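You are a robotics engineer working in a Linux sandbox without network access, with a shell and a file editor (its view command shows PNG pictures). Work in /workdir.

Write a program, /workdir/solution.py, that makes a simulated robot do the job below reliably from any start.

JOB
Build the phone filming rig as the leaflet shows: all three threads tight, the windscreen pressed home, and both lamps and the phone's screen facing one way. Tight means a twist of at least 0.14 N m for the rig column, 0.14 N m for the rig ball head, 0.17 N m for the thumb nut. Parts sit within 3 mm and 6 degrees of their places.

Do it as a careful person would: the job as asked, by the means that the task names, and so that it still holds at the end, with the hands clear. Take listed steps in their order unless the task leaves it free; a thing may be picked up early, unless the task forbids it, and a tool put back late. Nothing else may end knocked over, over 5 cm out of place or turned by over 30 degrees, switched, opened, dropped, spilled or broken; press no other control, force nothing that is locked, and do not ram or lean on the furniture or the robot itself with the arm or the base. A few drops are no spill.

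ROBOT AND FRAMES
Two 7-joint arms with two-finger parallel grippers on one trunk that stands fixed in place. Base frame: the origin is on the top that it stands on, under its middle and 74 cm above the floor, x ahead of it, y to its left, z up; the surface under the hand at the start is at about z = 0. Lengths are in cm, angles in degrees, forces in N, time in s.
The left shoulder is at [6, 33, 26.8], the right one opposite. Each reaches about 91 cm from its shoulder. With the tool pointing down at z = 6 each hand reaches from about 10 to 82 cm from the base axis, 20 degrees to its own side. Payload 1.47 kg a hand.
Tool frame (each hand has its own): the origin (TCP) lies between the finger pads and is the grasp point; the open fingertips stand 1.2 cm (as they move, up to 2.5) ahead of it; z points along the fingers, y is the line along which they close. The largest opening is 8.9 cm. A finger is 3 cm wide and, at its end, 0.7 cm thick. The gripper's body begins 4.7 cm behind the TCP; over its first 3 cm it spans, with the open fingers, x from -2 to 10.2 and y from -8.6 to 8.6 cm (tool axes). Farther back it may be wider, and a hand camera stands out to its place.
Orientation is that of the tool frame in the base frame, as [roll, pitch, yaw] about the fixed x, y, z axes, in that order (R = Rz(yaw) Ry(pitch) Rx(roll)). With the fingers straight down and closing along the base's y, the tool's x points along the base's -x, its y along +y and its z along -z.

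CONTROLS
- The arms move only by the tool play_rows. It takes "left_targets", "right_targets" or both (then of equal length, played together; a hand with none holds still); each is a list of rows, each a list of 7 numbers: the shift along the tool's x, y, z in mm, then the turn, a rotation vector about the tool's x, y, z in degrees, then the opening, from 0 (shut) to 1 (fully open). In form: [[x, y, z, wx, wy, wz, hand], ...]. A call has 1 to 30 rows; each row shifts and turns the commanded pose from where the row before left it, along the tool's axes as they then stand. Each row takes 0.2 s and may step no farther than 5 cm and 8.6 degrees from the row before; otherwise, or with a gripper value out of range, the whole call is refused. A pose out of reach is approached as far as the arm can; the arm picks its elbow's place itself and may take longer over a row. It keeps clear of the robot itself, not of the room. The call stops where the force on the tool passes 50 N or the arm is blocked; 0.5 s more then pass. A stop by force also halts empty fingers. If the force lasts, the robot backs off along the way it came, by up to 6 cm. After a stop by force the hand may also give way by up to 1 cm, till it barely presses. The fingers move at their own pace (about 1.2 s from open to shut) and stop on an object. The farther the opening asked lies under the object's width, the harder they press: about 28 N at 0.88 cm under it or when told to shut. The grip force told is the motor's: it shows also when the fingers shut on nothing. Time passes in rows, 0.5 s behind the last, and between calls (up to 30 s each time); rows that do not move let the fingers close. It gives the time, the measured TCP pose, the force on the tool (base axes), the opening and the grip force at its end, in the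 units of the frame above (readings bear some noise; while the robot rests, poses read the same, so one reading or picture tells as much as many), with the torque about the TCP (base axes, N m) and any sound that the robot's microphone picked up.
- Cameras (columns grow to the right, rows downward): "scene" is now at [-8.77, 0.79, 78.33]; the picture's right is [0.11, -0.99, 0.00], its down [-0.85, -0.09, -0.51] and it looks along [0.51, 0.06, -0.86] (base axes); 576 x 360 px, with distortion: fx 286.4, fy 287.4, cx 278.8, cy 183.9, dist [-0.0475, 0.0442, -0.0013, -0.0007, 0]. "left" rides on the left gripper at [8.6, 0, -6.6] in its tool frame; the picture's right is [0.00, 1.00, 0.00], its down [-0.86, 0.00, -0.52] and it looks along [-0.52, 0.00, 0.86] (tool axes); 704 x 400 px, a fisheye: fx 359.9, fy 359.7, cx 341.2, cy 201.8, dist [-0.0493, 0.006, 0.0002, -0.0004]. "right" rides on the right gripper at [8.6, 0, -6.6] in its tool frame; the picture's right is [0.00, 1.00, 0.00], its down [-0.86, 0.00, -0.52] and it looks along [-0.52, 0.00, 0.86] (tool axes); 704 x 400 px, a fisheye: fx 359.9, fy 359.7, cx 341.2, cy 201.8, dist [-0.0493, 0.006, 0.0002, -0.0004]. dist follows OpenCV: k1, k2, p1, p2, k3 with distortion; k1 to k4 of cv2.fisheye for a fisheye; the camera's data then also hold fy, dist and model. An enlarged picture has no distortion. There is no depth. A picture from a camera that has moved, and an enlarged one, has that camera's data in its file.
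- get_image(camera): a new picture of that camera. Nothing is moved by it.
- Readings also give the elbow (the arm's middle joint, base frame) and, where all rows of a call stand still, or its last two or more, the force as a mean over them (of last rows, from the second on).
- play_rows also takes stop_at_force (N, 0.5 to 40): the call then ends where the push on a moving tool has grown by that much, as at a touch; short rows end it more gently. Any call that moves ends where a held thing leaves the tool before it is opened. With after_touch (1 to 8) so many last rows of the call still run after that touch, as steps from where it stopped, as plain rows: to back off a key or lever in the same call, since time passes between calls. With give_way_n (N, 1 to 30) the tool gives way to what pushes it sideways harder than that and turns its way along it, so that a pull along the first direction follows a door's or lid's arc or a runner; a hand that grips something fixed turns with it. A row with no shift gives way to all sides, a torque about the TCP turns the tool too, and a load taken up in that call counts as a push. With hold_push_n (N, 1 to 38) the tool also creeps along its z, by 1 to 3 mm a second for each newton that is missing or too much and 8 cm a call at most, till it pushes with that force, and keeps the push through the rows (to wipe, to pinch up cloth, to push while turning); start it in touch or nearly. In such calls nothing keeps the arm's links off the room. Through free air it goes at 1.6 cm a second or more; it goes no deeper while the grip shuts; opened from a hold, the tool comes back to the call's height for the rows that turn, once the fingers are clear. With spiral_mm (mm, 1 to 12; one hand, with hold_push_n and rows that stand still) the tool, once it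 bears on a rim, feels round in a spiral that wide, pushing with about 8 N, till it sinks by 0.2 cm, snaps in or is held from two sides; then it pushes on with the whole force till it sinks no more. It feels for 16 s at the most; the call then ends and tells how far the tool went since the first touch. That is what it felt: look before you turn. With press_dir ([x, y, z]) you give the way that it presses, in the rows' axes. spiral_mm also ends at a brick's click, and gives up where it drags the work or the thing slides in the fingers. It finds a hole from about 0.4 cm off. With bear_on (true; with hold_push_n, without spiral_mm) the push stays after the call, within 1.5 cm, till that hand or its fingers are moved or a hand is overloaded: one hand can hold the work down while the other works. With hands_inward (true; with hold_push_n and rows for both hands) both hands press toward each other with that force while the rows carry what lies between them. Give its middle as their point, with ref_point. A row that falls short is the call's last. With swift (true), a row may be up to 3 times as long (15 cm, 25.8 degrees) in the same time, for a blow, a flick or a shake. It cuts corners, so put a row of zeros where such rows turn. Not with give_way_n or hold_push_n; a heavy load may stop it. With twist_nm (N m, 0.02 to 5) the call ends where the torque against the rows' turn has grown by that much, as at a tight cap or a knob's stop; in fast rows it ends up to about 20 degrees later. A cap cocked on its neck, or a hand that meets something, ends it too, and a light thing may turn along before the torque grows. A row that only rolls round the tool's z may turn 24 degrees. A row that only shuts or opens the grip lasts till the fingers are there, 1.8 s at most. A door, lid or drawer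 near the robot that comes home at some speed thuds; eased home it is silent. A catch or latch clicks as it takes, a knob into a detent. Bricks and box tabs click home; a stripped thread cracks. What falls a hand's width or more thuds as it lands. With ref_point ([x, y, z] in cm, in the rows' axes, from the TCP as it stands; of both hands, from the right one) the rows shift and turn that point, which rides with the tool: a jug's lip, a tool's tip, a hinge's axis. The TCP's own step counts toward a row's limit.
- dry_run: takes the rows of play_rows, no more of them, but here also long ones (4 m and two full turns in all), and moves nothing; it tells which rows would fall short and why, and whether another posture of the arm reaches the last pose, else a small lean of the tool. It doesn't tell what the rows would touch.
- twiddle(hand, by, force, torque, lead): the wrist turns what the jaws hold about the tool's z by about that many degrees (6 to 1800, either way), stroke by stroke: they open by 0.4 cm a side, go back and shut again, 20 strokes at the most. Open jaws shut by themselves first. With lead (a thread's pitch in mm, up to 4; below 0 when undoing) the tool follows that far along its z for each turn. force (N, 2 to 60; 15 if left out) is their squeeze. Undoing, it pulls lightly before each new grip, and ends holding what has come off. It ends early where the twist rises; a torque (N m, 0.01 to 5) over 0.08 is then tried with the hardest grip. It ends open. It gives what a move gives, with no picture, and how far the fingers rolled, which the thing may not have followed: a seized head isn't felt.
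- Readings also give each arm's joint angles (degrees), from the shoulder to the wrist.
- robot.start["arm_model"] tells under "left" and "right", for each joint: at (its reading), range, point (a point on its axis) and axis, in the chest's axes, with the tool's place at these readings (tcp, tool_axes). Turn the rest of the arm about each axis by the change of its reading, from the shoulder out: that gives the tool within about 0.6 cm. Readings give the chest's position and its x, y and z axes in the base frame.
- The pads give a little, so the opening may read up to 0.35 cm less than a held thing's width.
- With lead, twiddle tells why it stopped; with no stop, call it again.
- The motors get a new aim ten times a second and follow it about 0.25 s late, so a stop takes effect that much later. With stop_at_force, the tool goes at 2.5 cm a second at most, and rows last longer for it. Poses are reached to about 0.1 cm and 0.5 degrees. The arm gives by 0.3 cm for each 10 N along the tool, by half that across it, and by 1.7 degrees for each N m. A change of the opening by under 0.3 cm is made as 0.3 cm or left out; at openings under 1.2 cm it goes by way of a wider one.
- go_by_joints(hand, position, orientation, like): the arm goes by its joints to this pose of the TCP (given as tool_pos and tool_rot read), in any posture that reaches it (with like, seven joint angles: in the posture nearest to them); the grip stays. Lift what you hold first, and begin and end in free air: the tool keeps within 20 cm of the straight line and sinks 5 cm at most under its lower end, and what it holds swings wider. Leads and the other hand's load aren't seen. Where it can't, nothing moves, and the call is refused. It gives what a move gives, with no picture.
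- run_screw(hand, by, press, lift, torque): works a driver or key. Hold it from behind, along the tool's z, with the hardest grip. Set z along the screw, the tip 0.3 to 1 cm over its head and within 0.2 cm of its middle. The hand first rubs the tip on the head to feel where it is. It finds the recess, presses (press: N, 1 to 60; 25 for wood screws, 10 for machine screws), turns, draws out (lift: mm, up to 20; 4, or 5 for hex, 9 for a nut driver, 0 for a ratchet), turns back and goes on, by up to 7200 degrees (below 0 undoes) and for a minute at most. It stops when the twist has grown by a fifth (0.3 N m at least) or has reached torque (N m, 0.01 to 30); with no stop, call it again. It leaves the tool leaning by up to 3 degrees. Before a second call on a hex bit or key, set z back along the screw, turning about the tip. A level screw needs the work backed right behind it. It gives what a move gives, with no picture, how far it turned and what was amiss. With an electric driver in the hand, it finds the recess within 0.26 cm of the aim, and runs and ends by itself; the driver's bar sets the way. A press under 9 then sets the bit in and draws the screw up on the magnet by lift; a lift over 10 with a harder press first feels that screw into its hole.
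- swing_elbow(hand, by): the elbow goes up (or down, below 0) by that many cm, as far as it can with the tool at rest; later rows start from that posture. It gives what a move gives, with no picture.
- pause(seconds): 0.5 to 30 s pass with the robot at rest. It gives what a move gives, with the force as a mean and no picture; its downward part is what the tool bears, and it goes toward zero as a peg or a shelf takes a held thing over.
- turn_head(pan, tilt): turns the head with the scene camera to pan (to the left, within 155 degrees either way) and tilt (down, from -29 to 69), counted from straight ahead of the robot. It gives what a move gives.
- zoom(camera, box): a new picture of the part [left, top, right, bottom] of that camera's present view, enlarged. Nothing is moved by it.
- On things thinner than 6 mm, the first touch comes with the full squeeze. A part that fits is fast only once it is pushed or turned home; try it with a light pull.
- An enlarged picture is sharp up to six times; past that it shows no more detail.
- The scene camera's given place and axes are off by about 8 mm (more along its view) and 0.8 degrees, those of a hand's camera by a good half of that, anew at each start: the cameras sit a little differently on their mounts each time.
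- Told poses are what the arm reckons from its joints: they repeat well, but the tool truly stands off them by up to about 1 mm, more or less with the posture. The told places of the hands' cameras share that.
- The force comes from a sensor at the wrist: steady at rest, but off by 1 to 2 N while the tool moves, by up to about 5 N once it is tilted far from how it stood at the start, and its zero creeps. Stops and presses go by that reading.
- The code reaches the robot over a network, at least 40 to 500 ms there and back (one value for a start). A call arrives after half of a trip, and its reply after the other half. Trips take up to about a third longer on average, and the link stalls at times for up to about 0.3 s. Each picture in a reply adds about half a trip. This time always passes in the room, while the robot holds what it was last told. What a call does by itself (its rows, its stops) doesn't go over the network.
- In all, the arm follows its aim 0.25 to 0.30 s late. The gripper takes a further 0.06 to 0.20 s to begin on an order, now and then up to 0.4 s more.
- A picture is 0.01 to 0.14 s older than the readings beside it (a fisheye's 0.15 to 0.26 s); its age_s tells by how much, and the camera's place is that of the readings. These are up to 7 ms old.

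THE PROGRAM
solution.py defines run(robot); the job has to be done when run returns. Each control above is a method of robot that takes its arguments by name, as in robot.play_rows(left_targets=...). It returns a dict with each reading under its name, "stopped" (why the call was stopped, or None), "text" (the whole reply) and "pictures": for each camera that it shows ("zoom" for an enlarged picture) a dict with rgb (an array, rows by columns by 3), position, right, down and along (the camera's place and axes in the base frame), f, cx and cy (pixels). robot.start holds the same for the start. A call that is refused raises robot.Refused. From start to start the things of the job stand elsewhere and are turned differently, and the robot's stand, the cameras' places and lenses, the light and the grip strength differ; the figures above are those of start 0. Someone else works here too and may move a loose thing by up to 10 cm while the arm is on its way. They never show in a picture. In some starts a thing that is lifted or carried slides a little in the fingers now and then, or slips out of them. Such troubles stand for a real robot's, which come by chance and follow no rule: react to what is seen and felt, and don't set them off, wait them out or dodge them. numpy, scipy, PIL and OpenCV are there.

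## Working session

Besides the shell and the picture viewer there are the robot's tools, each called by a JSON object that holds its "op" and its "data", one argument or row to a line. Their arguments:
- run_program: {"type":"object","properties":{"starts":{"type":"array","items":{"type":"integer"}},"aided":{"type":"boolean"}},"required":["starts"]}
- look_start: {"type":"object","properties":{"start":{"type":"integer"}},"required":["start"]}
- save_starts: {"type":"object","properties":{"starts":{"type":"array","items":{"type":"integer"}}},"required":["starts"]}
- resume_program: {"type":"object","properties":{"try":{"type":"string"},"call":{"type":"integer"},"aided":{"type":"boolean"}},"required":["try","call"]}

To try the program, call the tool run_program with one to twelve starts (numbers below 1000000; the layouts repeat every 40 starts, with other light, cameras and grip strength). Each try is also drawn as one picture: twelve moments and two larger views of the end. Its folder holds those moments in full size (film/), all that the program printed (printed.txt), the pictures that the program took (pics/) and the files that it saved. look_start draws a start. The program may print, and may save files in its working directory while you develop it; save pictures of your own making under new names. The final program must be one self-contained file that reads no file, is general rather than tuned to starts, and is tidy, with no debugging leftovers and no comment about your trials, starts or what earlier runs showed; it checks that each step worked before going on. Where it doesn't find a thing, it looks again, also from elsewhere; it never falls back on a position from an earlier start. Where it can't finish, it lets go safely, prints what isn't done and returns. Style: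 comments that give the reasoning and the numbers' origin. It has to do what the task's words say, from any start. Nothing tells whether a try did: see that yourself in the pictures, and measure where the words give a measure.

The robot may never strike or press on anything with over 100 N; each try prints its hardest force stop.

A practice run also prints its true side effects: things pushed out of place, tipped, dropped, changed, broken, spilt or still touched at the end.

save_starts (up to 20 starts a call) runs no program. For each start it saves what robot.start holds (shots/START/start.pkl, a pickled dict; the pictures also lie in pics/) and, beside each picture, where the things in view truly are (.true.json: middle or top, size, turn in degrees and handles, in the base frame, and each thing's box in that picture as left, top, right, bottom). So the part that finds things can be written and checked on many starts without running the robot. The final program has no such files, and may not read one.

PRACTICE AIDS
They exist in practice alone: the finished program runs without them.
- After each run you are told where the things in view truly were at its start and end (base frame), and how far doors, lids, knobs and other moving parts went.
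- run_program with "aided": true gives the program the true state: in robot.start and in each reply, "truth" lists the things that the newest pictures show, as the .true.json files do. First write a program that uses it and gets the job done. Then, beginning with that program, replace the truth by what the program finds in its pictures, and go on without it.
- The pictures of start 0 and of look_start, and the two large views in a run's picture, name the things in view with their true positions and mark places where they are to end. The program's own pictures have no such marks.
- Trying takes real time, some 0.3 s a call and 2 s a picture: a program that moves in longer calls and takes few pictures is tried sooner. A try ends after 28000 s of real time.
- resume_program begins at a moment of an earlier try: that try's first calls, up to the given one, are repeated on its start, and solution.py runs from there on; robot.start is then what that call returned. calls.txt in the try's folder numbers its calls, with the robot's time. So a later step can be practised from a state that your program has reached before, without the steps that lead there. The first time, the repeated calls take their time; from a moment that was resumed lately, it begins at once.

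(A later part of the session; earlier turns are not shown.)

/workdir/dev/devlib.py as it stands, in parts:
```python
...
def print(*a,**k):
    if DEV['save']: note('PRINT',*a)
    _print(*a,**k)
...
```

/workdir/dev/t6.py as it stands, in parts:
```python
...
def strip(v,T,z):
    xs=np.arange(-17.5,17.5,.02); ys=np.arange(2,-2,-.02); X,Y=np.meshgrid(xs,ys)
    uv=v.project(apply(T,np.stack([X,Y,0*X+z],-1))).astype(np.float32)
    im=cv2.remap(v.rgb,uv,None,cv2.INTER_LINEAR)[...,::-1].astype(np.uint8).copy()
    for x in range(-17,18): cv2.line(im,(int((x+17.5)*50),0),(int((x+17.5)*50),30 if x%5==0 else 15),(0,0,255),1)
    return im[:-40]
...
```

```bash
cd /workdir && cp dev/final_v5.py solution.py; awk '/checkpoint ball head/{c++} c==1' runs/052_start6039/log.txt | cut -c1-220 | head -130; cat /tmp/b1.txt /tmp/b2.txt
```

```text
[186 336] checkpoint ball head
[186 336] SHIFT ball head left 2.91 [50. 38.5]
[192 349] measure ball head 1 q0.92 n304 [ 0.02 -0.07 -0.02 -0.18 0.07 -3.08] 0.92
[196 355] measure ball head 2 q0.93 n508 [-0.01 -0. -0.02 -0.18 -0.12 0.1 ] 0.96
[200 360] width 3.96 22.50 [ 0.8 -0.9 0.2]
[202 361] hold ball head q0.98 n128 [ 0.04 0.02 -0.11 -0.15 -0.07 -0.27] None 3.96
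[207 369] hold ball head q0.97 n128 [ 0.06 0. -0.08 -0.02 1.57 -0.02] -0.10 3.96
[211 376] put down [0.02 0.15 0.01] [-1.9 0. 0.3]
[215 381] measure ball head 1 q0.96 n208 [-0.02 -0.02 0.01 -0.83 0.31 -0.5 ] 0.96
[215 381] FIT ball head left 0.08 3.95 [[ -7. 11. 0. 134. 1. 36. -9.] [ 29. -14. -0. 146. 0. 48. -1.]]
[220 390] measure ball head 1 q0.99 n261 [ 0.03 -0.16 0.13 0.65 -0.18 0. ] 0.99
[223 394] measure ball head 2 q0.96 n546 [ 0. 0.01 0. 0.09 0.02 -0. ] 0.93
[227 399] width 3.92 23.10 [-0.4 -0.1 0.5]
[229 400] hold ball head q0.90 n226 [-0.07 0.03 0.07 -0.04 0.11 0.01] None 3.92
[237 409] measure column 2 q0.94 n809 [-0.12 0.03 0.02 -0. -0. -0. ] 0.93
[241 412] hold ball head q0.92 n172 [-0.06 -0.01 0.07 -0.2 0.02 -0.05] 0.10 3.92
[246 421] touch 0.84 [0.3 0.1 1.4]
[247 424] turn 0.88 [-0.4 -0.2 1.6] [0.01, -0.01, 0.01] 85.60
[248 427] turn 0.87 [-0.6 -0.3 3.8] [0.08, 0.01, 0.0] 8.90
[249 430] turn 0.87 [-1.5 1.4 3.7] [0.12, 0.06, 0.02] -69.00
[250 433] turn 0.87 [-0.2 0.5 1.4] [0.11, 0.0, 0.0] -146.40
[251 434] ease [-0.3 0. 1.2]
[253 436] ease [-0.3 0.1 0.9]
[255 438] pull 0.40
[257 440] pull 0.10
[259 442] pull -0.10
[261 444] pull -0.10
[264 446] hold ball head q0.97 n209 [-0.01 -0. 0.02 0.48 7.43 -0.07] 0.10 3.92
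[269 456] touch 0.83 [ 0.2 -0.8 1.6]
[270 459] turn 0.83 [-0.7 0.8 3.9] [0.17, 0.03, 0.02] 72.80
[271 462] turn 0.83 [-0.3 -1.5 3.8] [0.03, 0.07, 0.0] 3.30
[272 465] turn 0.85 [-1.3 0.7 4.6] [0.17, 0.13, 0.01] -66.00
[273 468] turn 0.83 [-0.8 0.4 3.9] [0.19, -0.06, 0.02] -144.30
[274 469] ease [-0.6 0.4 4.1]
[276 471] ease [-0.3 -0.5 0.2]
[278 473] pull -0.20
[280 475] pull 0.10
[282 478] pull -0.40
[284 480] pull -0.10
[287 482] hold ball head q0.97 n224 [ 0. -0.01 0.03 0.51 8.56 -0.24] 0.10 3.92
[292 492] touch 0.82 [-0.3 0.1 0.8]
[293 495] turn 0.80 [ 0.5 -1.4 3.4] [-0.13, 0.02, 0.01] 56.10
[294 498] turn 0.80 [0.6 0. 2. ] [-0.01, 0.0, 0.0] -0.50
[295 500] turn 0.78 [ 0.5 -0.8 1.9] [0.2, 0.03, 0.02] -63.70
[296 504] turn 0.76 [-0.2 0. 1.8] [0.08, 0.03, 0.02] -146.30
[297 505] ease [-0.3 -0.1 1.6]
[299 506] ease [-0.3 -0.2 1.3]
[301 508] ease [-0.2 -0.5 0.5]
[303 510] pull -0.30
[305 512] pull -0.10
[307 515] pull 0.00
[309 517] pull 0.10
[312 519] hold ball head q0.86 n236 [ 0.19 0.01 -0.05 0.14 4.99 -0.09] 0.10 3.88
[317 529] touch 0.78 [-0.3 0.2 1. ]
[318 532] turn 0.74 [-1.8 -0.3 3.9] [0.0, 0.05, 0.06] 47.80
[319 535] turn 0.76 [0.6 1.1 4. ] [0.09, -0.09, -0.02] 2.40
[320 538] turn 0.73 [-0.2 -0.6 3.9] [0.19, 0.07, 0.01] -62.60
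[321 541] turn 0.69 [-1.1 -0.3 3.1] [0.13, 0.04, 0.04] -145.80
[322 542] ease [-0.1 -0.2 3.5]
[324 544] ease [-0.2 0. 0. ]
[326 546] pull 0.20
[328 548] pull -0.30
[330 550] pull -0.10
[332 552] pull 0.00
[335 554] hold ball head q0.92 n241 [-0.11 0.01 0.05 -0.11 6.28 0.09] 0.10 3.88
[340 566] touch 0.66 [-0.2 0.4 1.2]
[341 569] turn 0.68 [3.3 0.4 3.8] [-0.05, -0.15, 0.06] 43.20
[342 572] turn 0.72 [ 3.2 -0.9 3.3] [0.05, -0.03, -0.02] 10.00
[343 575] turn 0.65 [ 3.6 -2.6 4.4] [0.15, -0.23, 0.01] -55.40
[344 578] turn 0.62 [-1.7 -0.8 6.2] [0.09, -0.04, 0.08] -138.60
[345 579] ease [-1.7 -0.6 6. ]
[347 582] ease [ 0.1 -0.3 0.2]
[349 584] pull -0.10
[351 586] pull -0.70
[353 589] pull -0.20
[355 591] pull -0.40
[358 593] hold ball head q0.99 n236 [-0.13 0. 0.12 -0.37 2.09 0.4 ] 0.10 3.88
[358 593] PRINT Fitting the ball head: the ball head's thread doesn't catch.
[360 599] stopped: stopped (left hand): the held thing left the tool; the commanded pose is now the measured one
[361 601] PRINT While recovering: the ball head slipped.
[372 613] review rig 0.77
[372 613] review bar 0.90
[372 613] review nut None
[372 613] review lamp 1 None
[372 613] review cradle 1.00
[372 613] review microphone 0.86
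[372 613] review lamp 2 1.00
[372 613] review windscreen None
[372 613] search ball head 0.92 [45.73 34.7 0.09] 0.08
39 column 0 0 beside up [0. 0. 1.] d9.0 OK 3s  col:R0.2
39 column 0 1 on up [0.7 0.  0.7] d6.8 OK 1s  col:L1.7
39 column 1 2 beside up [ 0.1 -1.  -0. ] d11.6 OK 3s  >col:L2.6 col:L0.1
39 column 1 3 on up [ 0.1 -1.  -0. ] d6.2 OK 12s  >col:L7.7 >col:R2.3 col:L0.1
39 column 2 4 beside up [-0.  0. -1.] d9.4 FAIL 42s  {no hand can bring the column to its place}
39 column 2 5 on up [ 0.  -0.7 -0.7] d6.3 OK 8s  >col:L8.6 >col:L1.9 col:L0.1
39 ball head 0 0 beside up [0. 0. 1.] d11.0 OK 1s  balh:R0.0
39 ball head 0 1 on up [-0.1 -0.   1. ] d6.8 OK 1s  balh:R0.1
39 ball head 1 2 beside up [-0.1 -1.   0. ] d11.3 OK 11s  >balh:L4.6 >balh:L1.9 balh:L0.1
39 ball head 1 3 on up [ 0.6 -0.8 -0. ] d6.2 OK 6s  >balh:R4.0 balh:L0.1
39 ball head 2 4 beside up [-0.  0. -1.] d10.6 OK 8s  >balh:L12.5 >balh:L1.8 balh:L0.1
39 ball head 2 5 on up [ 0.7 -0.1 -0.7] d7.9 OK 6s  >balh:L2.8 >balh:L1.8 balh:L0.1
39 nut 0 0 beside up [0. 0. 1.] d9.0 OK 13s  >nut:L3.3 nut:L0.8
39 nut 0 1 on up [0.7 0.  0.7] d6.8 FAIL 29s  {no hand can bring the nut to its place}
39 nut 1 2 beside up [ 0.1 -1.   0. ] d9.7 OK 28s  >nut:L6.3 {drag 60.00} >nut:L3.7 nut:L0.8
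39 nut 1 3 on up [ 0.1 -1.   0. ] d4.2 OK 55s  >nut:L5.1 {drag 45.00} >nut:L3.8 >nut:L3.4 nut:L0.8
39 nut 2 4 beside up [-0.  0. -1.] d9.4 FAIL 52s  >nut:L3.6 {drag 45.00} >nut:R0.6 {drag 30.00} >nut:L0.0 {drag 0.00} >nut:L11.8 {no hand can bring the nut to its place}
39 nut 2 5 on up [-0.   0.1 -1. ] d6.3 FAIL 475s  >nut:L0.9 {drag 30.00} >nut:L0.0 {drag 0.00} >nut:L0.0 {drag 0.00} >nut:R13.1 {no free way for the arm} >nut:R16.1 {no free way for the arm} >nut:R19.1 {no free way for the arm}
39 microphone 0 0 beside up [0. 0. 1.] d9.0 OK 10s  >mic:L1.4 mic:R0.1
39 microphone 0 1 on up [0.5 0.4 0.7] d7.8 OK 16s  >mic:L9.7 >mic:R3.5 mic:R0.1
39 microphone 1 2 beside up [ 0.  -1.  -0.1] d9.9 OK 5s  >mic:R3.4 mic:R0.1
39 microphone 1 3 on up [-0.  -1.  -0.1] d6.2 FAIL 25s  {no hand can bring the microphone to its place}
39 microphone 2 4 beside up [-0.  0. -1.] d9.4 FAIL 6s  {no hand can bring the microphone to its place}
39 microphone 2 5 on up [ 0.  -0.7 -0.7] d6.3 OK 23s  >mic:L6.4 >mic:L3.0 mic:L0.1
39 windscreen 0 0 beside up [0. 0. 1.] d9.6 OK 3s  win:R2.0
39 windscreen 0 1 on up [0.7 0.  0.7] d6.8 OK 77s  >win:L7.8 >win:L3.3 win:R0.4
39 windscreen 1 2 beside up [ 0.1 -1.   0. ] d9.9 OK 40s  >win:R5.3 win:R0.3
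39 windscreen 1 3 on up [ 0.3 -0.9  0.1] d6.7 OK 62s  >win:R12.8 >win:R4.2 win:R0.4
39 windscreen 2 4 beside up [-0.  0. -1.] d9.4 FAIL 8s  {no hand can bring the windscreen to its place}
39 windscreen 2 5 on up [ 0.7 -0.1 -0.7] d7.9 OK 61s  >win:R5.5 >win:R3.6 win:R0.4
1 column 0 0 beside up [0. 0. 1.] d9.8 OK 2s  col:L0.2
1 column 0 1 on up [ 0.1 -0.7  0.7] d3.4 OK 1s  col:L0.8
1 column 1 2 beside up [ 0.1 -1.  -0. ] d10.1 OK 10s  >col:L3.8 >col:L2.9 col:L0.1
1 column 1 3 on up [ 0.1 -1.  -0. ] d3.4 OK 13s  >col:L7.7 >col:L2.3 col:L0.1
1 column 2 4 beside up [-0.  0. -1.] d8.9 FAIL 40s  {no hand can bring the column to its place}
1 column 2 5 on up [-0.6 -0.3 -0.7] d4.5 OK 13s  >col:L7.5 >col:L2.3 col:L0.1
1 ball head 0 0 beside up [0. 0. 1.] d11.5 OK 2s  balh:L0.0
1 ball head 0 1 on up [0. 0. 1.] d4.9 OK 1s  balh:R0.2
1 ball head 1 2 beside up [-0.1 -1.   0. ] d12.2 OK 15s  >balh:R4.6 >balh:L1.9 balh:L0.1
1 ball head 1 3 on up [-0.8 -0.6 -0.1] d5.6 OK 3s  >balh:R3.4 balh:L0.1
1 ball head 2 4 beside up [-0.  0. -1.] d11.9 OK 11s  >balh:R14.2 >balh:R2.4 balh:R0.2
1 ball head 2 5 on up [-0.4 -0.6 -0.7] d9.3 OK 12s  >balh:R4.2 >balh:L2.1 balh:L0.1
1 nut 0 0 beside up [0. 0. 1.] d9.8 OK 6s  nut:L1.5
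1 nut 0 1 on up [0. 0. 1.] d3.4 FAIL 169s  {no hand can bring the nut to its place}
1 nut 1 2 beside up [ 0.1 -1.   0. ] d9.2 FAIL 17s  {no hand can bring the nut to its place}
1 nut 1 3 on up [-0.1 -1.   0.2] d3.4 FAIL 41s  {no hand can bring the nut to its place}
1 nut 2 4 beside up [-0.  0. -1.] d8.9 OK 36s  >nut:R1.0 {drag 0.00} >nut:L14.7 >nut:L3.7 nut:L0.8
1 nut 2 5 on up [-0.3  0.1 -0.9] d6.8 OK 75s  >nut:L1.9 {drag 30.00} >nut:L0.0 {drag 0.00} >nut:L14.1 >nut:L4.7 nut:L0.8
1 microphone 0 0 beside up [0. 0. 1.] d9.8 OK 3s  mic:L1.2
1 microphone 0 1 on up [0. 0. 1.] d3.4 FAIL 24s  {no hand can bring the microphone to its place}
1 microphone 1 2 beside up [ 0.  -1.  -0.1] d12.2 OK 12s  >mic:R5.4 >mic:R2.9 mic:L0.1
1 microphone 1 3 on up [ 0.  -1.  -0.1] d3.4 FAIL 15s  {no hand can bring the microphone to its place}
1 microphone 2 4 beside up [-0.  0. -1.] d8.9 FAIL 3s  {no hand can bring the microphone to its place}
1 microphone 2 5 on up [ 0.7 -0.2 -0.7] d6.8 FAIL 1s  {no hand can bring the microphone to its place}
1 windscreen 0 0 beside up [0. 0. 1.] d9.8 OK 4s  win:L1.9
39 lamp 1 0 0 beside up [0. 0. 1.] d11.0 OK 3s  >lam1:L2.5 lam1:L0.6
39 lamp 1 0 1 on up [0.3 0.2 0.9] d7.8 OK 4s  >lam1:L5.1 lam1:L0.4
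39 lamp 1 1 2 beside up [ 0. -1. -0.] d11.3 OK 61s  >mic:L7.1 >lam1:L6.1 lam1:L0.6
39 lamp 1 1 3 on up [-0.1 -1.  -0. ] d6.2 FAIL 25s  {no hand can bring the lamp 1 to its place}
39 lamp 1 2 4 beside up [0. 1. 0.] d10.9 OK 10s  >lam1:L3.5 >lam1:L2.8 lam1:L0.6
39 lamp 1 2 5 on up [ 0.   1.  -0.2] d6.3 OK 8s  >lam1:L4.1 lam1:L0.5
39 cradle 0 0 beside up [0. 0. 1.] d11.4 OK 1s  cra:L0.2
39 cradle 0 1 on up [0.3 0.3 0.9] d7.8 FAIL 52s  {no hand can bring the cradle to its place}
39 cradle 1 2 beside up [ 0.  -1.  -0.1] d11.3 OK 58s  >mic:L12.2 >cra:L11.0 cra:L0.4
39 cradle 1 3 on up [-0.  -1.  -0.1] d6.2 FAIL 50s  {no hand can bring the cradle to its place}
39 cradle 2 4 beside up [ 0.   1.  -0.1] d14.5 OK 44s  >cra:R2.7 {drag 45.00} >cra:R6.4 cra:L0.5
39 cradle 2 5 on up [ 0.   0.9 -0.5] d6.3 OK 38s  >cra:L11.0 >cra:R7.1 {a pose is too close to something} >cra:R8.6 cra:L0.4
39 phone 0 0 beside up [ 0. -1.  0.] d11.0 OK 7s  >pho:L0.9 {drag 30.00} pho:L7.9
39 phone 0 1 on up [-0.1 -1.  -0.1] d10.8 OK 3s  pho:L7.8
39 phone 1 2 beside up [0. 1. 0.] d16.0 OK 5s  >pho:R8.6 pho:L4.8
39 phone 1 3 on up [ 0.2  1.  -0.1] d9.7 OK 3s  pho:L7.8
39 phone 2 4 beside up [ 0. -1.  0.] d14.5 OK 6s  pho:L9.1
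39 phone 2 5 on up [ 0.1 -1.   0.1] d10.9 OK 11s  >pho:R2.3 {drag 30.00} pho:L9.0
39 white filter 0 0 beside up [ 0. -1.  0.] d11.0 OK 2s  whif:L6.5
39 white filter 0 1 on up [-0.1 -1.   0.2] d9.9 OK 8s  >whif:R3.0 {drag 60.00} whif:L5.2
39 white filter 1 2 beside up [ 0. -1.  0.] d11.3 OK 6s  whif:L8.6
39 white filter 1 3 on up [-0.2 -1.  -0.1] d10.1 OK 8s  >whif:L12.6 whif:L6.7
39 white filter 2 4 beside up [ 0. -1.  0.] d10.9 OK 9s  >whif:L10.7 whif:L6.6
39 white filter 2 5 on up [-0.2 -1.   0.1] d9.6 OK 19s  >whif:L1.5 {drag 30.00} whif:L6.3
1 lamp 1 0 0 beside up [0. 0. 1.] d11.6 OK 1s  lam1:L0.7
1 lamp 1 0 1 on up [0. 0. 1.] d9.1 FAIL 41s  {no hand can bring the lamp 1 to its place}
1 lamp 1 1 2 beside up [ 0. -1. -0.] d12.2 OK 7s  >lam1:L4.0 lam1:R0.3
1 lamp 1 1 3 on up [ 0. -1. -0.] d5.6 OK 27s  >lam1:R2.2 {drag 30.00} >lam1:L3.7 lam1:R0.3
1 lamp 1 2 4 beside up [0. 1. 0.] d11.9 OK 63s  >lam1:R6.9 {drag 45.00} >lam1:R1.8 {drag 45.00} >lam1:R7.0 >lam1:L3.2 lam1:L0.2
1 lamp 1 2 5 on up [ 0.3  0.9 -0.1] d6.8 FAIL 18s  {no hand can bring the lamp 1 to its place}
1 cradle 0 0 beside up [0. 0. 1.] d11.6 OK 2s  cra:L0.2
1 cradle 0 1 on up [0. 0. 1.] d9.1 FAIL 49s  {no hand can bring the cradle to its place}
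1 cradle 1 2 beside up [ 0.  -1.  -0.1] d12.2 OK 12s  >cra:R6.5 cra:R0.3
1 cradle 1 3 on up [-0.1 -1.   0.1] d11.9 OK 34s  >cra:L10.6 >cra:R6.9 cra:R0.3
1 cradle 2 4 beside up [ 0.   1.  -0.1] d11.9 FAIL 17s  {no hand can bring the cradle to its place}
1 cradle 2 5 on up [ 0.3  0.9 -0.2] d6.8 FAIL 23s  {no hand can bring the cradle to its place}
1 phone 0 0 beside up [ 0. -1.  0.] d13.3 OK 34s  >pho:L11.7 pho:R7.0
1 phone 0 1 on up [-0.1 -1.  -0.1] d9.1 OK 26s  >pho:R12.3 pho:L7.2
1 phone 1 2 beside up [0. 1. 0.] d15.1 FAIL 4s  {no hand can bring the phone to its place}
1 phone 1 3 on up [-0.1  1.  -0.1] d12.4 OK 6s  >pho:R2.9 {drag 45.00} pho:R5.9
1 phone 2 4 beside up [ 0. -1.  0.] d15.2 OK 10s  >pho:R11.0 pho:L7.2
1 phone 2 5 on up [ 0.2 -1.   0.1] d6.8 OK 24s  >pho:L4.4 {drag 60.00} >pho:R10.2 pho:R6.4
1 white filter 0 0 beside up [ 0. -1.  0.] d11.5 OK 9s  >whif:L10.8 whif:R6.3
1 white filter 0 1 on up [-0.2 -1.  -0.1] d9.5 FAIL 17s  >whif:R1.8 {drag 30.00} >whif:R0.7 {drag 30.00} >whif:R0.7 {drag 30.00} >whif:R0.7 {drag 30.00} {no hand can bring the white filter to its place} >whif:R0.7 {drag 30.00} >whif:R0.7 {drag 30.00} >whif:R0.7 {drag 30.00} >whif:R0.7 {drag 30.00} {no hand can bring the white filter to its place} >whif:R0.7 {drag 30.00} >whif:R0.7 {drag 30.00} >whif:R0.7 {drag 30.00} >whif:R0.7 {drag 30.00} {no hand can bring the white filter to its place}
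1 white filter 1 2 beside up [ 0. -1.  0.] d12.2 OK 2s  whif:R6.0
1 white filter 1 3 on up [ 0.1 -1.   0.2] d9.9 OK 7s  >whif:L10.7 whif:R6.1
1 white filter 2 4 beside up [ 0. -1.  0.] d11.9 FAIL 9s  {no hand can bring the white filter to its place}
1 white filter 2 5 on up [ 0.1 -1.   0.2] d10.0 OK 34s  >whif:L5.2 {drag 30.00} >whif:R11.2 whif:L6.3
8 lamp 1 0 0 beside up [0. 0. 1.] d9.2 OK 3s  >lam1:L1.6 lam1:R0.5
8 lamp 1 0 1 on up [0. 0. 1.] d5.2 OK 23s  >lam1:L6.2 lam1:R0.2
8 lamp 1 1 2 beside up [ 0. -1. -0.] d11.9 OK 19s  >lam1:L5.9 >lam1:L3.4 lam1:L0.3
8 lamp 1 1 3 on up [ 0. -1.  0.] d4.9 OK 28s  >lam1:L4.5 {drag 45.00} >lam1:L3.1 lam1:R0.3
8 lamp 1 2 4 beside up [0. 1. 0.] d10.7 OK 15s  >lam1:R5.1 >lam1:L3.0 lam1:R0.1
8 lamp 1 2 5 on up [-0.1  0.9 -0.4] d7.2 OK 23s  >lam1:L4.1 >lam1:L3.1 lam1:R0.1
8 cradle 0 0 beside up [0. 0. 1.] d9.2 OK 5s  >cra:L1.0 cra:R0.4
8 cradle 0 1 on up [0. 0. 1.] d5.2 OK 19s  >cra:L5.2 cra:R0.1
8 cradle 1 2 beside up [ 0.  -1.  -0.1] d13.4 OK 32s  >cra:L12.4 >cra:L7.8 cra:L0.3
8 cradle 1 3 on up [ 0.1 -1.  -0.3] d6.6 OK 30s  >cra:L10.9 >cra:L6.9 cra:L0.3
8 cradle 2 4 beside up [ 0.   1.  -0.1] d11.9 OK 46s  >cra:L7.1 cra:R0.2
8 cradle 2 5 on up [ 0.1  1.  -0.2] d10.2 OK 12s  >cra:R7.4 cra:R0.2
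8 phone 0 0 beside up [ 0. -1.  0.] d16.2 OK 5s  pho:L7.2
8 phone 0 1 on up [ 0.  -1.  -0.1] d13.6 OK 9s  >pho:L9.6 pho:R5.4
8 phone 1 2 beside up [0. 1. 0.] d14.5 OK 8s  >pho:L9.9 pho:R5.4
8 phone 1 3 on up [-0.1  1.   0.1] d10.6 OK 6s  >pho:R12.5 pho:L5.5
8 phone 2 4 beside up [ 0. -1.  0.] d11.5 OK 15s  >pho:L1.0 {drag 30.00} >pho:R9.3 pho:L5.1
8 phone 2 5 on up [ 0.1 -1.   0.1] d10.2 OK 9s  >pho:R10.3 pho:L5.2
8 white filter 0 0 beside up [ 0. -1.  0.] d11.5 OK 10s  >whif:R9.6 whif:L6.0
8 white filter 0 1 on up [ 0.1 -1.   0.2] d10.1 OK 8s  >whif:L12.0 whif:L7.5
8 white filter 1 2 beside up [ 0. -1.  0.] d11.9 OK 11s  >whif:L10.3 whif:L6.0
8 white filter 1 3 on up [ 0.2 -1.  -0.1] d9.9 OK 8s  >whif:R0.8 {drag 0.00} >whif:L11.2 whif:L6.9
8 white filter 2 4 beside up [ 0. -1.  0.] d10.7 OK 17s  >whif:R0.9 {drag 30.00} >whif:R9.9 whif:L6.0
8 white filter 2 5 on up [ 0.2 -1.  -0.2] d10.1 FAIL 6s  {no hand can bring the white filter to its place}
15 lamp 1 0 0 beside up [0. 0. 1.] d11.4 OK 3s  >lam1:R1.2 lam1:L0.5
15 lamp 1 0 1 on up [ 0.6 -0.3  0.8] d6.3 FAIL 22s  {no hand can bring the lamp 1 to its place}
15 lamp 1 1 2 beside up [ 0. -1. -0.] d10.8 OK 10s  >lam1:R0.1 {drag 0.00} >lam1:R2.3 lam1:L0.2
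15 lamp 1 1 3 on up [-0.4 -0.9  0. ] d6.8 OK 7s  >lam1:R4.5 lam1:L0.2
15 lamp 1 2 4 beside up [0. 1. 0.] d13.0 OK 24s  >lam1:R3.9 >lam1:L2.2 lam1:R0.2
15 lamp 1 2 5 on up [0.3 0.9 0.1] d7.8 OK 19s  >lam1:R5.9 >lam1:L2.8 lam1:R0.1
15 cradle 0 0 beside up [0. 0. 1.] d11.4 OK 2s  >cra:R1.5 cra:R0.1
15 cradle 0 1 on up [0. 0. 1.] d6.3 FAIL 25s  {no hand can bring the cradle to its place}
15 cradle 1 2 beside up [ 0.  -1.  -0.1] d12.9 OK 24s  >cra:R11.7 >cra:L5.9 cra:R0.5
15 cradle 1 3 on up [-0.4 -0.9 -0. ] d6.8 FAIL 30s  {no hand can bring the cradle to its place}
15 cradle 2 4 beside up [ 0.   1.  -0.1] d13.0 OK 36s  >cra:R10.9 >cra:R5.6 cra:L0.3
15 cradle 2 5 on up [-0.   1.   0.1] d9.8 OK 34s  >cra:R9.9 >cra:L5.5 cra:L0.1
15 phone 0 0 beside up [ 0. -1.  0.] d15.2 OK 3s  pho:L5.5
15 phone 0 1 on up [ 0. -1.  0.] d6.3 OK 6s  >pho:R2.5 {drag 45.00} pho:R6.8
15 phone 1 2 beside up [0. 1. 0.] d10.8 OK 7s  >pho:R1.0 {drag 30.00} pho:R5.1
15 phone 1 3 on up [-0.3  1.  -0. ] d6.8 OK 9s  >pho:R2.6 {drag 45.00} >pho:R10.0 pho:R6.0
15 phone 2 4 beside up [ 0. -1.  0.] d15.3 OK 2s  pho:R6.1
15 phone 2 5 on up [-0.2 -1.  -0.1] d7.1 OK 7s  >pho:R2.9 {drag 45.00} pho:L6.0
15 white filter 0 0 beside up [ 0. -1.  0.] d11.4 OK 1s  whif:R5.6
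15 white filter 0 1 on up [-0.2 -1.   0.1] d9.4 OK 8s  >whif:L10.8 whif:R5.3
15 white filter 1 2 beside up [ 0. -1.  0.] d10.8 OK 8s  >whif:R12.5 whif:R5.1
15 white filter 1 3 on up [ 0.1 -1.   0.2] d10.2 OK 8s  >whif:R10.4 whif:L5.8
15 white filter 2 4 beside up [ 0. -1.  0.] d11.3 OK 9s  >whif:R7.7 {drag 60.00} whif:R5.2
15 white filter 2 5 on up [ 0.2 -1.  -0.1] d9.8 OK 9s  >whif:L2.0 {drag 30.00} >whif:R9.5 whif:L5.1
```

```bash
cd /workdir && pkill -f t70.py; cat > dev/t71.py <<'EOF'
import glob,re,sys
for f in sorted(glob.glob('/workdir/runs/0[2-9]*/log.txt')):
    L=[l.split('] ',1)[1].strip() for l in open(f) if '] ' in l]; part=None; out=[]; holds=[]; meas=''
    for i,l in enumerate(L):
        w=l.split()
        if w[0]=='FIT': part=' '.join(w[1:[x in('left','right') for x in w].index(True)]); side=w[len(part.split())+1][0]; n=0
        if w[0]=='touch' and part:
            blk=[]
            for m in L[i+1:i+16]:
                if m.split()[0] not in('turn','ease','pull','stopped:','heard'): break
                blk.append(m)
            turns=[float(m.split()[1]) for m in blk if m.startswith('turn')]; pulls=[float(m.split()[1]) for m in blk if m.startswith('pull') and re.match(r'^-?[\d.]+$',m.split()[1])]
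            nxt=L[i+1+len(blk)].split()[0] if i+1+len(blk)<len(L) else ''
            hs=[m for m in L[max(0,i-3):i] if m.startswith('hold')]
            print(f.split('/')[-2],part.replace(' ',''),side,n,'OK ' if nxt=='twiddle' else 'no ',w[1],' '.join(w[2:]),turns,re.sub(r'.*?\[',r'[',hs[-1],1) if hs else ''); n+=1
EOF
python dev/t71.py > /tmp/th.txt; for p in column ballhead nut; do echo $p first ok $(grep " $p . 0 OK" /tmp/th.txt | wc -l) no $(grep " $p . 0 no" /tmp/th.txt | wc -l) later ok $(grep " $p . [1-9] OK" /tmp/th.txt | wc -l) no $(grep " $p . [1-9] no" /tmp/th.txt | wc -l); done; grep ballhead /tmp/th.txt | tail -75 | cut -c1-170; grep -v ballhead /tmp/th.txt | grep " no " | cut -c1-170
```

```text
column first ok 49 no 5 later ok 0 no 0
ballhead first ok 47 no 8 later ok 1 no 4
nut first ok 45 no 6 later ok 0 no 0
020_start120 ballhead l 0 OK  0.60 [ 1.1 1.3 -2.2] [0.56, 0.53, 0.5, 0.48] [ 0.01 -0. -0. -0.08 0.03 -0.08] -0.01 3.95
020_start126 ballhead l 0 OK  0.60 [ 0.2 -2.7 -1. ] [0.57, 0.56, 0.53, 0.49] [-0. -0. 0.01 -0.03 0.05 0.02] 0.01 3.89
020_start131 ballhead l 0 OK  0.67 [ 0.2 -0.8 -1.5] [0.63, 0.57, 0.54, 0.52] [-0.03 0. 0.06 -0.05 0.02 0.01] 0.08 3.91
024_start44 ballhead l 0 OK  0.59 [ 2. 1.6 -1.9] [0.56, 0.54, 0.51, 0.47] [-0.02 -0. 0.02 -0.04 0.03 -0. ] 0.03 3.93
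024_start57 ballhead r 0 OK  1.31 [ 0.8 0. -2.4] [1.28, 1.25, 1.24, 1.2] [-0.06 -0.03 0.05 -0.45 0.11 0.07] 0.07 3.87
024_start62 ballhead r 0 OK  0.63 [-2.1 -0.4 -0.8] [0.6, 0.57, 0.54, 0.51] [-0.05 0.01 0.06 0.13 -0.02 -0.05] 0.08 3.87
027_start202 ballhead r 0 OK  0.71 [ 1.3 -1. 0.6] [0.67, 0.65, 0.6, 0.59] [-0.07 0. 0.08 0.11 0.06 -0.05] 0.11 3.95
027_start205 ballhead l 0 OK  0.66 [ 0.5 -0.4 0.7] [0.6, 0.59, 0.56, 0.54] [-0.04 0. 0.04 0.03 0.06 0.01] 0.06 3.96
027_start209 ballhead r 0 OK  0.63 [ 0.6 0.5 -0.6] [0.57, 0.55, 0.53, 0.5] [-0.04 -0. 0.43 -0.2 0.58 0.01] 0.07 3.92
027_start212 ballhead l 0 OK  0.69 [ 0.3 -2.9 -0.8] [0.66, 0.63, 0.6, 0.53] [-0.05 0. 0.06 -0.01 0.11 0. ] 0.08 3.92
027_start215 ballhead r 0 OK  0.61 [-2.3 -2.4 1.6] [0.58, 0.59, 0.56, 0.54] [-0.05 0. 0.05 0.1 0.04 -0.03] 0.08 3.86
027_start216 ballhead l 0 OK  0.63 [-1.6 0.2 -0.1] [0.6, 0.58, 0.55, 0.54] [-0.03 -0. 0.04 -0.08 0.07 0.04] 0.06 3.96
028_start240 ballhead l 0 OK  0.71 [-2.8 -0.3 -0.9] [0.68, 0.64, 0.61, 0.59] [-0.07 -0.02 0.08 -0.3 0.06 0.04] 0.11 3.96
028_start242 ballhead r 0 OK  0.70 [ 0.6 -2.7 -0.4] [0.67, 0.64, 0.61, 0.57] [-0.03 -0.01 0.04 -0. -0.08 0.07] 0.06 3.92
028_start255 ballhead r 0 OK  0.64 [ 0.6 2.4 -0.6] [0.6, 0.58, 0.55, 0.54] [-0.05 -0.01 0.06 -0.12 0.03 0.04] 0.09 3.87
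028_start257 ballhead r 0 OK  0.55 [ 4. 0.2 -2.3] [0.52, 0.49, 0.46, 0.44] [ 0.01 -0.01 -0.01 -0.15 0.01 0.07] -0.02 3.88
028_start268 ballhead r 0 OK  0.65 [-0.4 -1. -1.8] [0.62, 0.59, 0.56, 0.54] [-0.07 -0.01 0.07 -0.2 0.03 0.02] 0.10 3.97
028_start271 ballhead r 0 OK  0.66 [-0.6 0.5 -0.4] [0.62, 0.59, 0.56, 0.54] [-0.07 0. 0.08 -0.05 0.16 0.11] 0.09 3.92
032_start283 ballhead l 0 OK  0.68 [1.7 1.9 0.1] [0.65, 0.63, 0.6, 0.57] [-0.02 -0. 0.04 -0.03 0.02 0.05] 0.04 3.95
032_start294 ballhead r 0 OK  0.58 [ 1.2 3.7 -1.8] [0.55, 0.54, 0.51, 0.47] [ 0.03 0.01 -0.03 0.15 0.06 -0.06] -0.04 3.88
032_start298 ballhead r 0 OK  0.66 [-1.9 0.1 -0.9] [0.63, 0.6, 0.57, 0.53] [-0.06 -0. 0.06 -0.05 0.06 -0.02] 0.09 3.95
032_start299 ballhead r 0 OK  0.61 [ 0.9 -2.5 1.3] [0.58, 0.56, 0.53, 0.5] [-0.02 -0.02 0.02 -0.34 0.01 0.03] 0.02 3.94
032_start309 ballhead l 0 OK  0.60 [ 1.7 -1.9 -0.9] [0.58, 0.51, 0.49, 0.47] [-0. -0.01 0. -0.22 0.03 -0.04] 0.00 3.96
033_start328 ballhead l 0 OK  0.66 [ 0. 2.6 -0.9] [0.63, 0.59, 0.56, 0.55] [-0.07 0.01 0.08 0.15 0.09 0. ] 0.10 3.98
033_start333 ballhead l 0 OK  0.67 [ 2.3 1.1 -1. ] [0.64, 0.63, 0.6, 0.56] [-0.04 -0.02 0.04 -0.3 0.09 0.02] 0.05 3.88
033_start340 ballhead l 0 OK  0.68 [-0.4 2.2 1.3] [0.65, 0.58, 0.55, 0.53] [-0.04 0.02 0.05 0.24 0.02 -0.02] 0.07 3.96
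033_start343 ballhead l 0 OK  0.65 [0.8 0.9 1. ] [0.63, 0.61, 0.58, 0.53] [-0.05 0.02 0.06 0.29 0.02 -0.05] 0.08 3.92
033_start345 ballhead l 0 OK  0.77 [-0.1 -0.1 1.2] [0.67, 0.64, 0.6, 0.58] [-0.01 -0. 0.01 0. 0.03 0. ] 0.01 3.92
033_start346 ballhead r 0 OK  0.65 [ 0.2 -0.7 1.1] [0.62, 0.57, 0.54, 0.52] [-0.02 -0.01 0.02 -0.15 0.1 0.14] 0.03 3.92
037_start345 ballhead l 0 OK  0.68 [ 2. 1.6 -0.9] [0.67, 0.64, 0.58, 0.56] [-0.05 -0.01 0.05 -0.04 -0.05 -0.13] 0.07 3.95
037_start347 ballhead l 0 OK  0.62 [ 0. -0.9 -0.6] [0.59, 0.57, 0.54, 0.52] [-0.02 -0.01 0.03 -0.05 -0.04 0. ] 0.04 3.96
037_start352 ballhead l 0 OK  0.72 [2.6 0.9 0.6] [0.7, 0.67, 0.63, 0.6] [-0.04 -0. 0.04 -0.04 0.02 -0.03] 0.06 3.96
037_start353 ballhead r 0 OK  0.58 [ 0.6 -1.5 -0.2] [0.57, 0.54, 0.52, 0.49] [-0.02 -0.01 0.02 -0.1 0.03 0.01] 0.03 3.88
037_start354 ballhead r 0 OK  0.63 [0.4 2. 0. ] [0.6, 0.55, 0.52, 0.5] [-0.04 -0.01 0.04 -0.07 0.04 -0.04] 0.06 3.97
037_start355 ballhead r 0 OK  0.66 [ 0.5 -0.2 -2.2] [0.63, 0.58, 0.55, 0.53] [-0.03 -0.01 0.53 -0.44 -0.6 0.03] 0.07 3.92
038_start356 ballhead l 0 OK  0.60 [ 3. -0.6 -1.6] [0.57, 0.53, 0.5, 0.47] [ 0.05 0.01 -0.06 0.07 0.08 -0.01] -0.07 3.87
038_start357 ballhead r 0 OK  0.63 [ 1.2 1.3 -1.3] [0.62, 0.6, 0.55, 0.52] [-0.05 -0.01 0.06 -0.05 0.04 0.01] 0.08 3.94
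038_start358 ballhead l 0 OK  0.58 [ 2.8 -2.8 -1.8] [0.55, 0.53, 0.51, 0.48] [ 0.01 0. -0.01 0.09 0.05 -0.04] -0.00 3.96
038_start359 ballhead l 0 OK  0.59 [ 1.9 -1.7 -1. ] [0.56, 0.54, 0.5, 0.47] [ 0. 0. -0. -0.02 0.07 0.01] -0.00 3.97
038_start360 ballhead l 0 OK  0.70 [-1.5 0.4 -1.5] [0.67, 0.62, 0.59, 0.58] [-0.07 -0.01 0.07 -0.19 0.03 0.05] 0.11 3.91
038_start361 ballhead l 0 OK  0.63 [ 0.7 2.7 -0.1] [0.6, 0.58, 0.57, 0.54] [-0.04 0.02 0.05 0.3 -0.05 0.02] 0.08 3.96
039_start402 ballhead l 0 OK  0.63 [ 0.1 -0.6 -2.5] [0.59, 0.55, 0.52, 0.52] [-0.03 0.02 0.03 0.28 0.03 -0.01] 0.04 3.94
039_start405 ballhead l 0 OK  0.61 [-1.4 0.1 0.9] [0.58, 0.54, 0.52, 0.49] [-0. -0. 0. -0.04 -0. 0.04] 0.01 3.96
039_start409 ballhead r 0 OK  0.66 [ 0.3 -2.5 -0.6] [0.63, 0.57, 0.56, 0.55] [-0.03 -0.02 0.03 -0.35 0.06 -0.01] 0.04 3.87
039_start412 ballhead l 0 OK  0.60 [ 0.3 -0.1 -1.5] [0.56, 0.53, 0.5, 0.46] [-0.01 0. 0.02 0.02 0.01 -0.02] 0.03 3.88
039_start417 ballhead r 0 OK  0.64 [ 3.4 -0.3 -1.2] [0.61, 0.57, 0.54, 0.51] [-0.02 -0.04 0.03 -0.53 -0.03 0.11] 0.04 3.96
039_start421 ballhead r 0 OK  0.72 [-0.6 0.7 1. ] [0.69, 0.65, 0.65, 0.61] [-0.09 0. 0.1 0.07 0.09 0.02] 0.14 3.95
045_start4042 ballhead l 0 no  0.61 [-0.8 -0.5 -0.2] [0.58, 0.56, 0.53, 0.5] [-0.05 0.02 0.05 0.29 0.03 0.03] 0.07 3.95
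045_start4043 ballhead l 0 no  0.67 [-2.2 -0.9 -0.2] [0.65, 0.61, 0.59, 0.55] [-0.04 0. 0.05 -0.02 -0.04 0.07] 0.07 3.94
045_start4045 ballhead l 0 no  0.65 [-1.6 -1.2 -1.4] [0.62, 0.57, 0.54, 0.52] [-0.04 -0.02 0.04 -0.28 0.05 0.05] 0.05 3.96
046_start4043 ballhead l 0 no  0.61 [ 2.1 -0.9 -1.4] [0.62, 0.59, 0.53, 0.51] [-0.02 0. 0.03 0.01 0.01 0. ] 0.04 3.94
046_start4047 ballhead l 0 no  0.67 [ 4.8 2.2 -1.6] [0.63, 0.61, 0.58, 0.53] [-0.02 0.01 0.02 0.09 -0.02 0. ] 0.03 3.91
046_start4051 ballhead l 0 no  0.66 [-0.4 -0.8 -1.8] [0.62, 0.6, 0.57, 0.54] [-0.03 -0.02 0.03 -0.36 0.08 0.01] 0.05 3.96
052_start6039 ballhead l 0 no  0.84 [0.3 0.1 1.4] [0.88, 0.87, 0.87, 0.87] [-0.06 -0.01 0.07 -0.2 0.02 -0.05] 0.10 3.92
052_start6039 ballhead l 1 no  0.83 [ 0.2 -0.8 1.6] [0.83, 0.83, 0.85, 0.83] [-0.01 -0. 0.02 0.48 7.43 -0.07] 0.10 3.92
052_start6039 ballhead l 2 no  0.82 [-0.3 0.1 0.8] [0.8, 0.8, 0.78, 0.76] [ 0. -0.01 0.03 0.51 8.56 -0.24] 0.10 3.92
052_start6039 ballhead l 3 no  0.78 [-0.3 0.2 1. ] [0.74, 0.76, 0.73, 0.69] [ 0.19 0.01 -0.05 0.14 4.99 -0.09] 0.10 3.88
052_start6039 ballhead l 4 no  0.66 [-0.2 0.4 1.2] [0.68, 0.72, 0.65, 0.62] [-0.11 0.01 0.05 -0.11 6.28 0.09] 0.10 3.88
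052_start6039 ballhead l 0 no  0.86 [ 0.3 -0.2 1.5] [0.86, 0.9, 0.88, 0.88] [-0.05 -0.01 0.08 -0.32 -0.06 -0.01] 0.10 3.96
052_start6039 ballhead l 1 OK  0.64 [-0.4 0. 0.9] [0.57, 0.55, 0.53, 0.49] [ 0. 0.02 0.04 -0.48 8.52 0.02] 0.10 3.92
045_start4035 column l 0 no  0.60 [ 2.2 1.4 -1.5] [0.57, 0.53, 0.51, 0.46] [ 0.02 0. -0.01 0.03 0.01 -0. ] -0.01 2.41
045_start4035 nut r 0 no  0.68 [ 0.2 1.5 -1.4] [0.65, 0.63, 0.58, 0.56] [-0.03 -0. 0.02 0.01 -0.13 -0.01] 0.03 2.29
045_start4042 nut r 0 no  0.67 [ 0.1 -0.9 0.3] [0.64, 0.62, 0.57, 0.57] [-0.02 -0. 0.01 -0.03 -0.09 -0.02] 0.04 2.24
045_start4043 nut l 0 no  0.64 [ 0.8 -0.2 -0.4] [0.62, 0.6, 0.57, 0.57] [-0.03 -0.01 0.02 0. -0.15 -0. ] 0.06 2.41
045_start4045 column l 0 no  0.58 [-1.4 0.4 -0.2] [0.55, 0.5, 0.47, 0.47] [ 0.01 -0. -0.01 -0.04 0.03 0. ] 0.00 2.39
046_start4043 column r 0 no  0.60 [ 0.4 -1.9 -0.1] [0.57, 0.55, 0.52, 0.51] [-0.01 0. 0.02 0.05 0. 0.01] 0.04 2.41
046_start4043 nut l 0 no  0.63 [-0.7 2.9 0. ] [0.6, 0.59, 0.57, 0.55] [-0.05 0. 0.06 0.01 -0.14 -0.01] 0.06 2.41
046_start4047 column r 0 no  0.58 [-1.9 -0.3 -0.9] [0.58, 0.56, 0.54, 0.52] [-0.02 0. 0.03 -0.04 -0.02 0. ] 0.05 2.39
046_start4047 nut l 0 no  0.60 [ 1.8 0.9 -0.4] [0.58, 0.58, 0.55, 0.51] [ 0. 0. -0. 0.03 -0.1 0. ] -0.00 2.29
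046_start4051 column l 0 no  0.63 [-0.4 -0.8 -0.7] [0.6, 0.56, 0.53, 0.48] [-0.01 0. 0.02 -0. 0.03 -0.01] 0.03 2.40
046_start4051 nut r 0 no  0.57 [ 1.6 0.5 -1.5] [0.55, 0.53, 0.49, 0.47] [-0.02 0.01 0.02 0.02 -0.22 -0. ] 0.01 2.44/workdir/dev/t71.py:15: DeprecationWarning: 'count' is passed as positional argument
  print(f.split('/')[-2],part.replace(' ',''),side,n,'OK ' if nxt=='twiddle' else 'no ',w[1],' '.join(w[2:]),turns,re.sub(r'.*?\[',r'[',hs[-1],1) if hs else ''); n+=1
```

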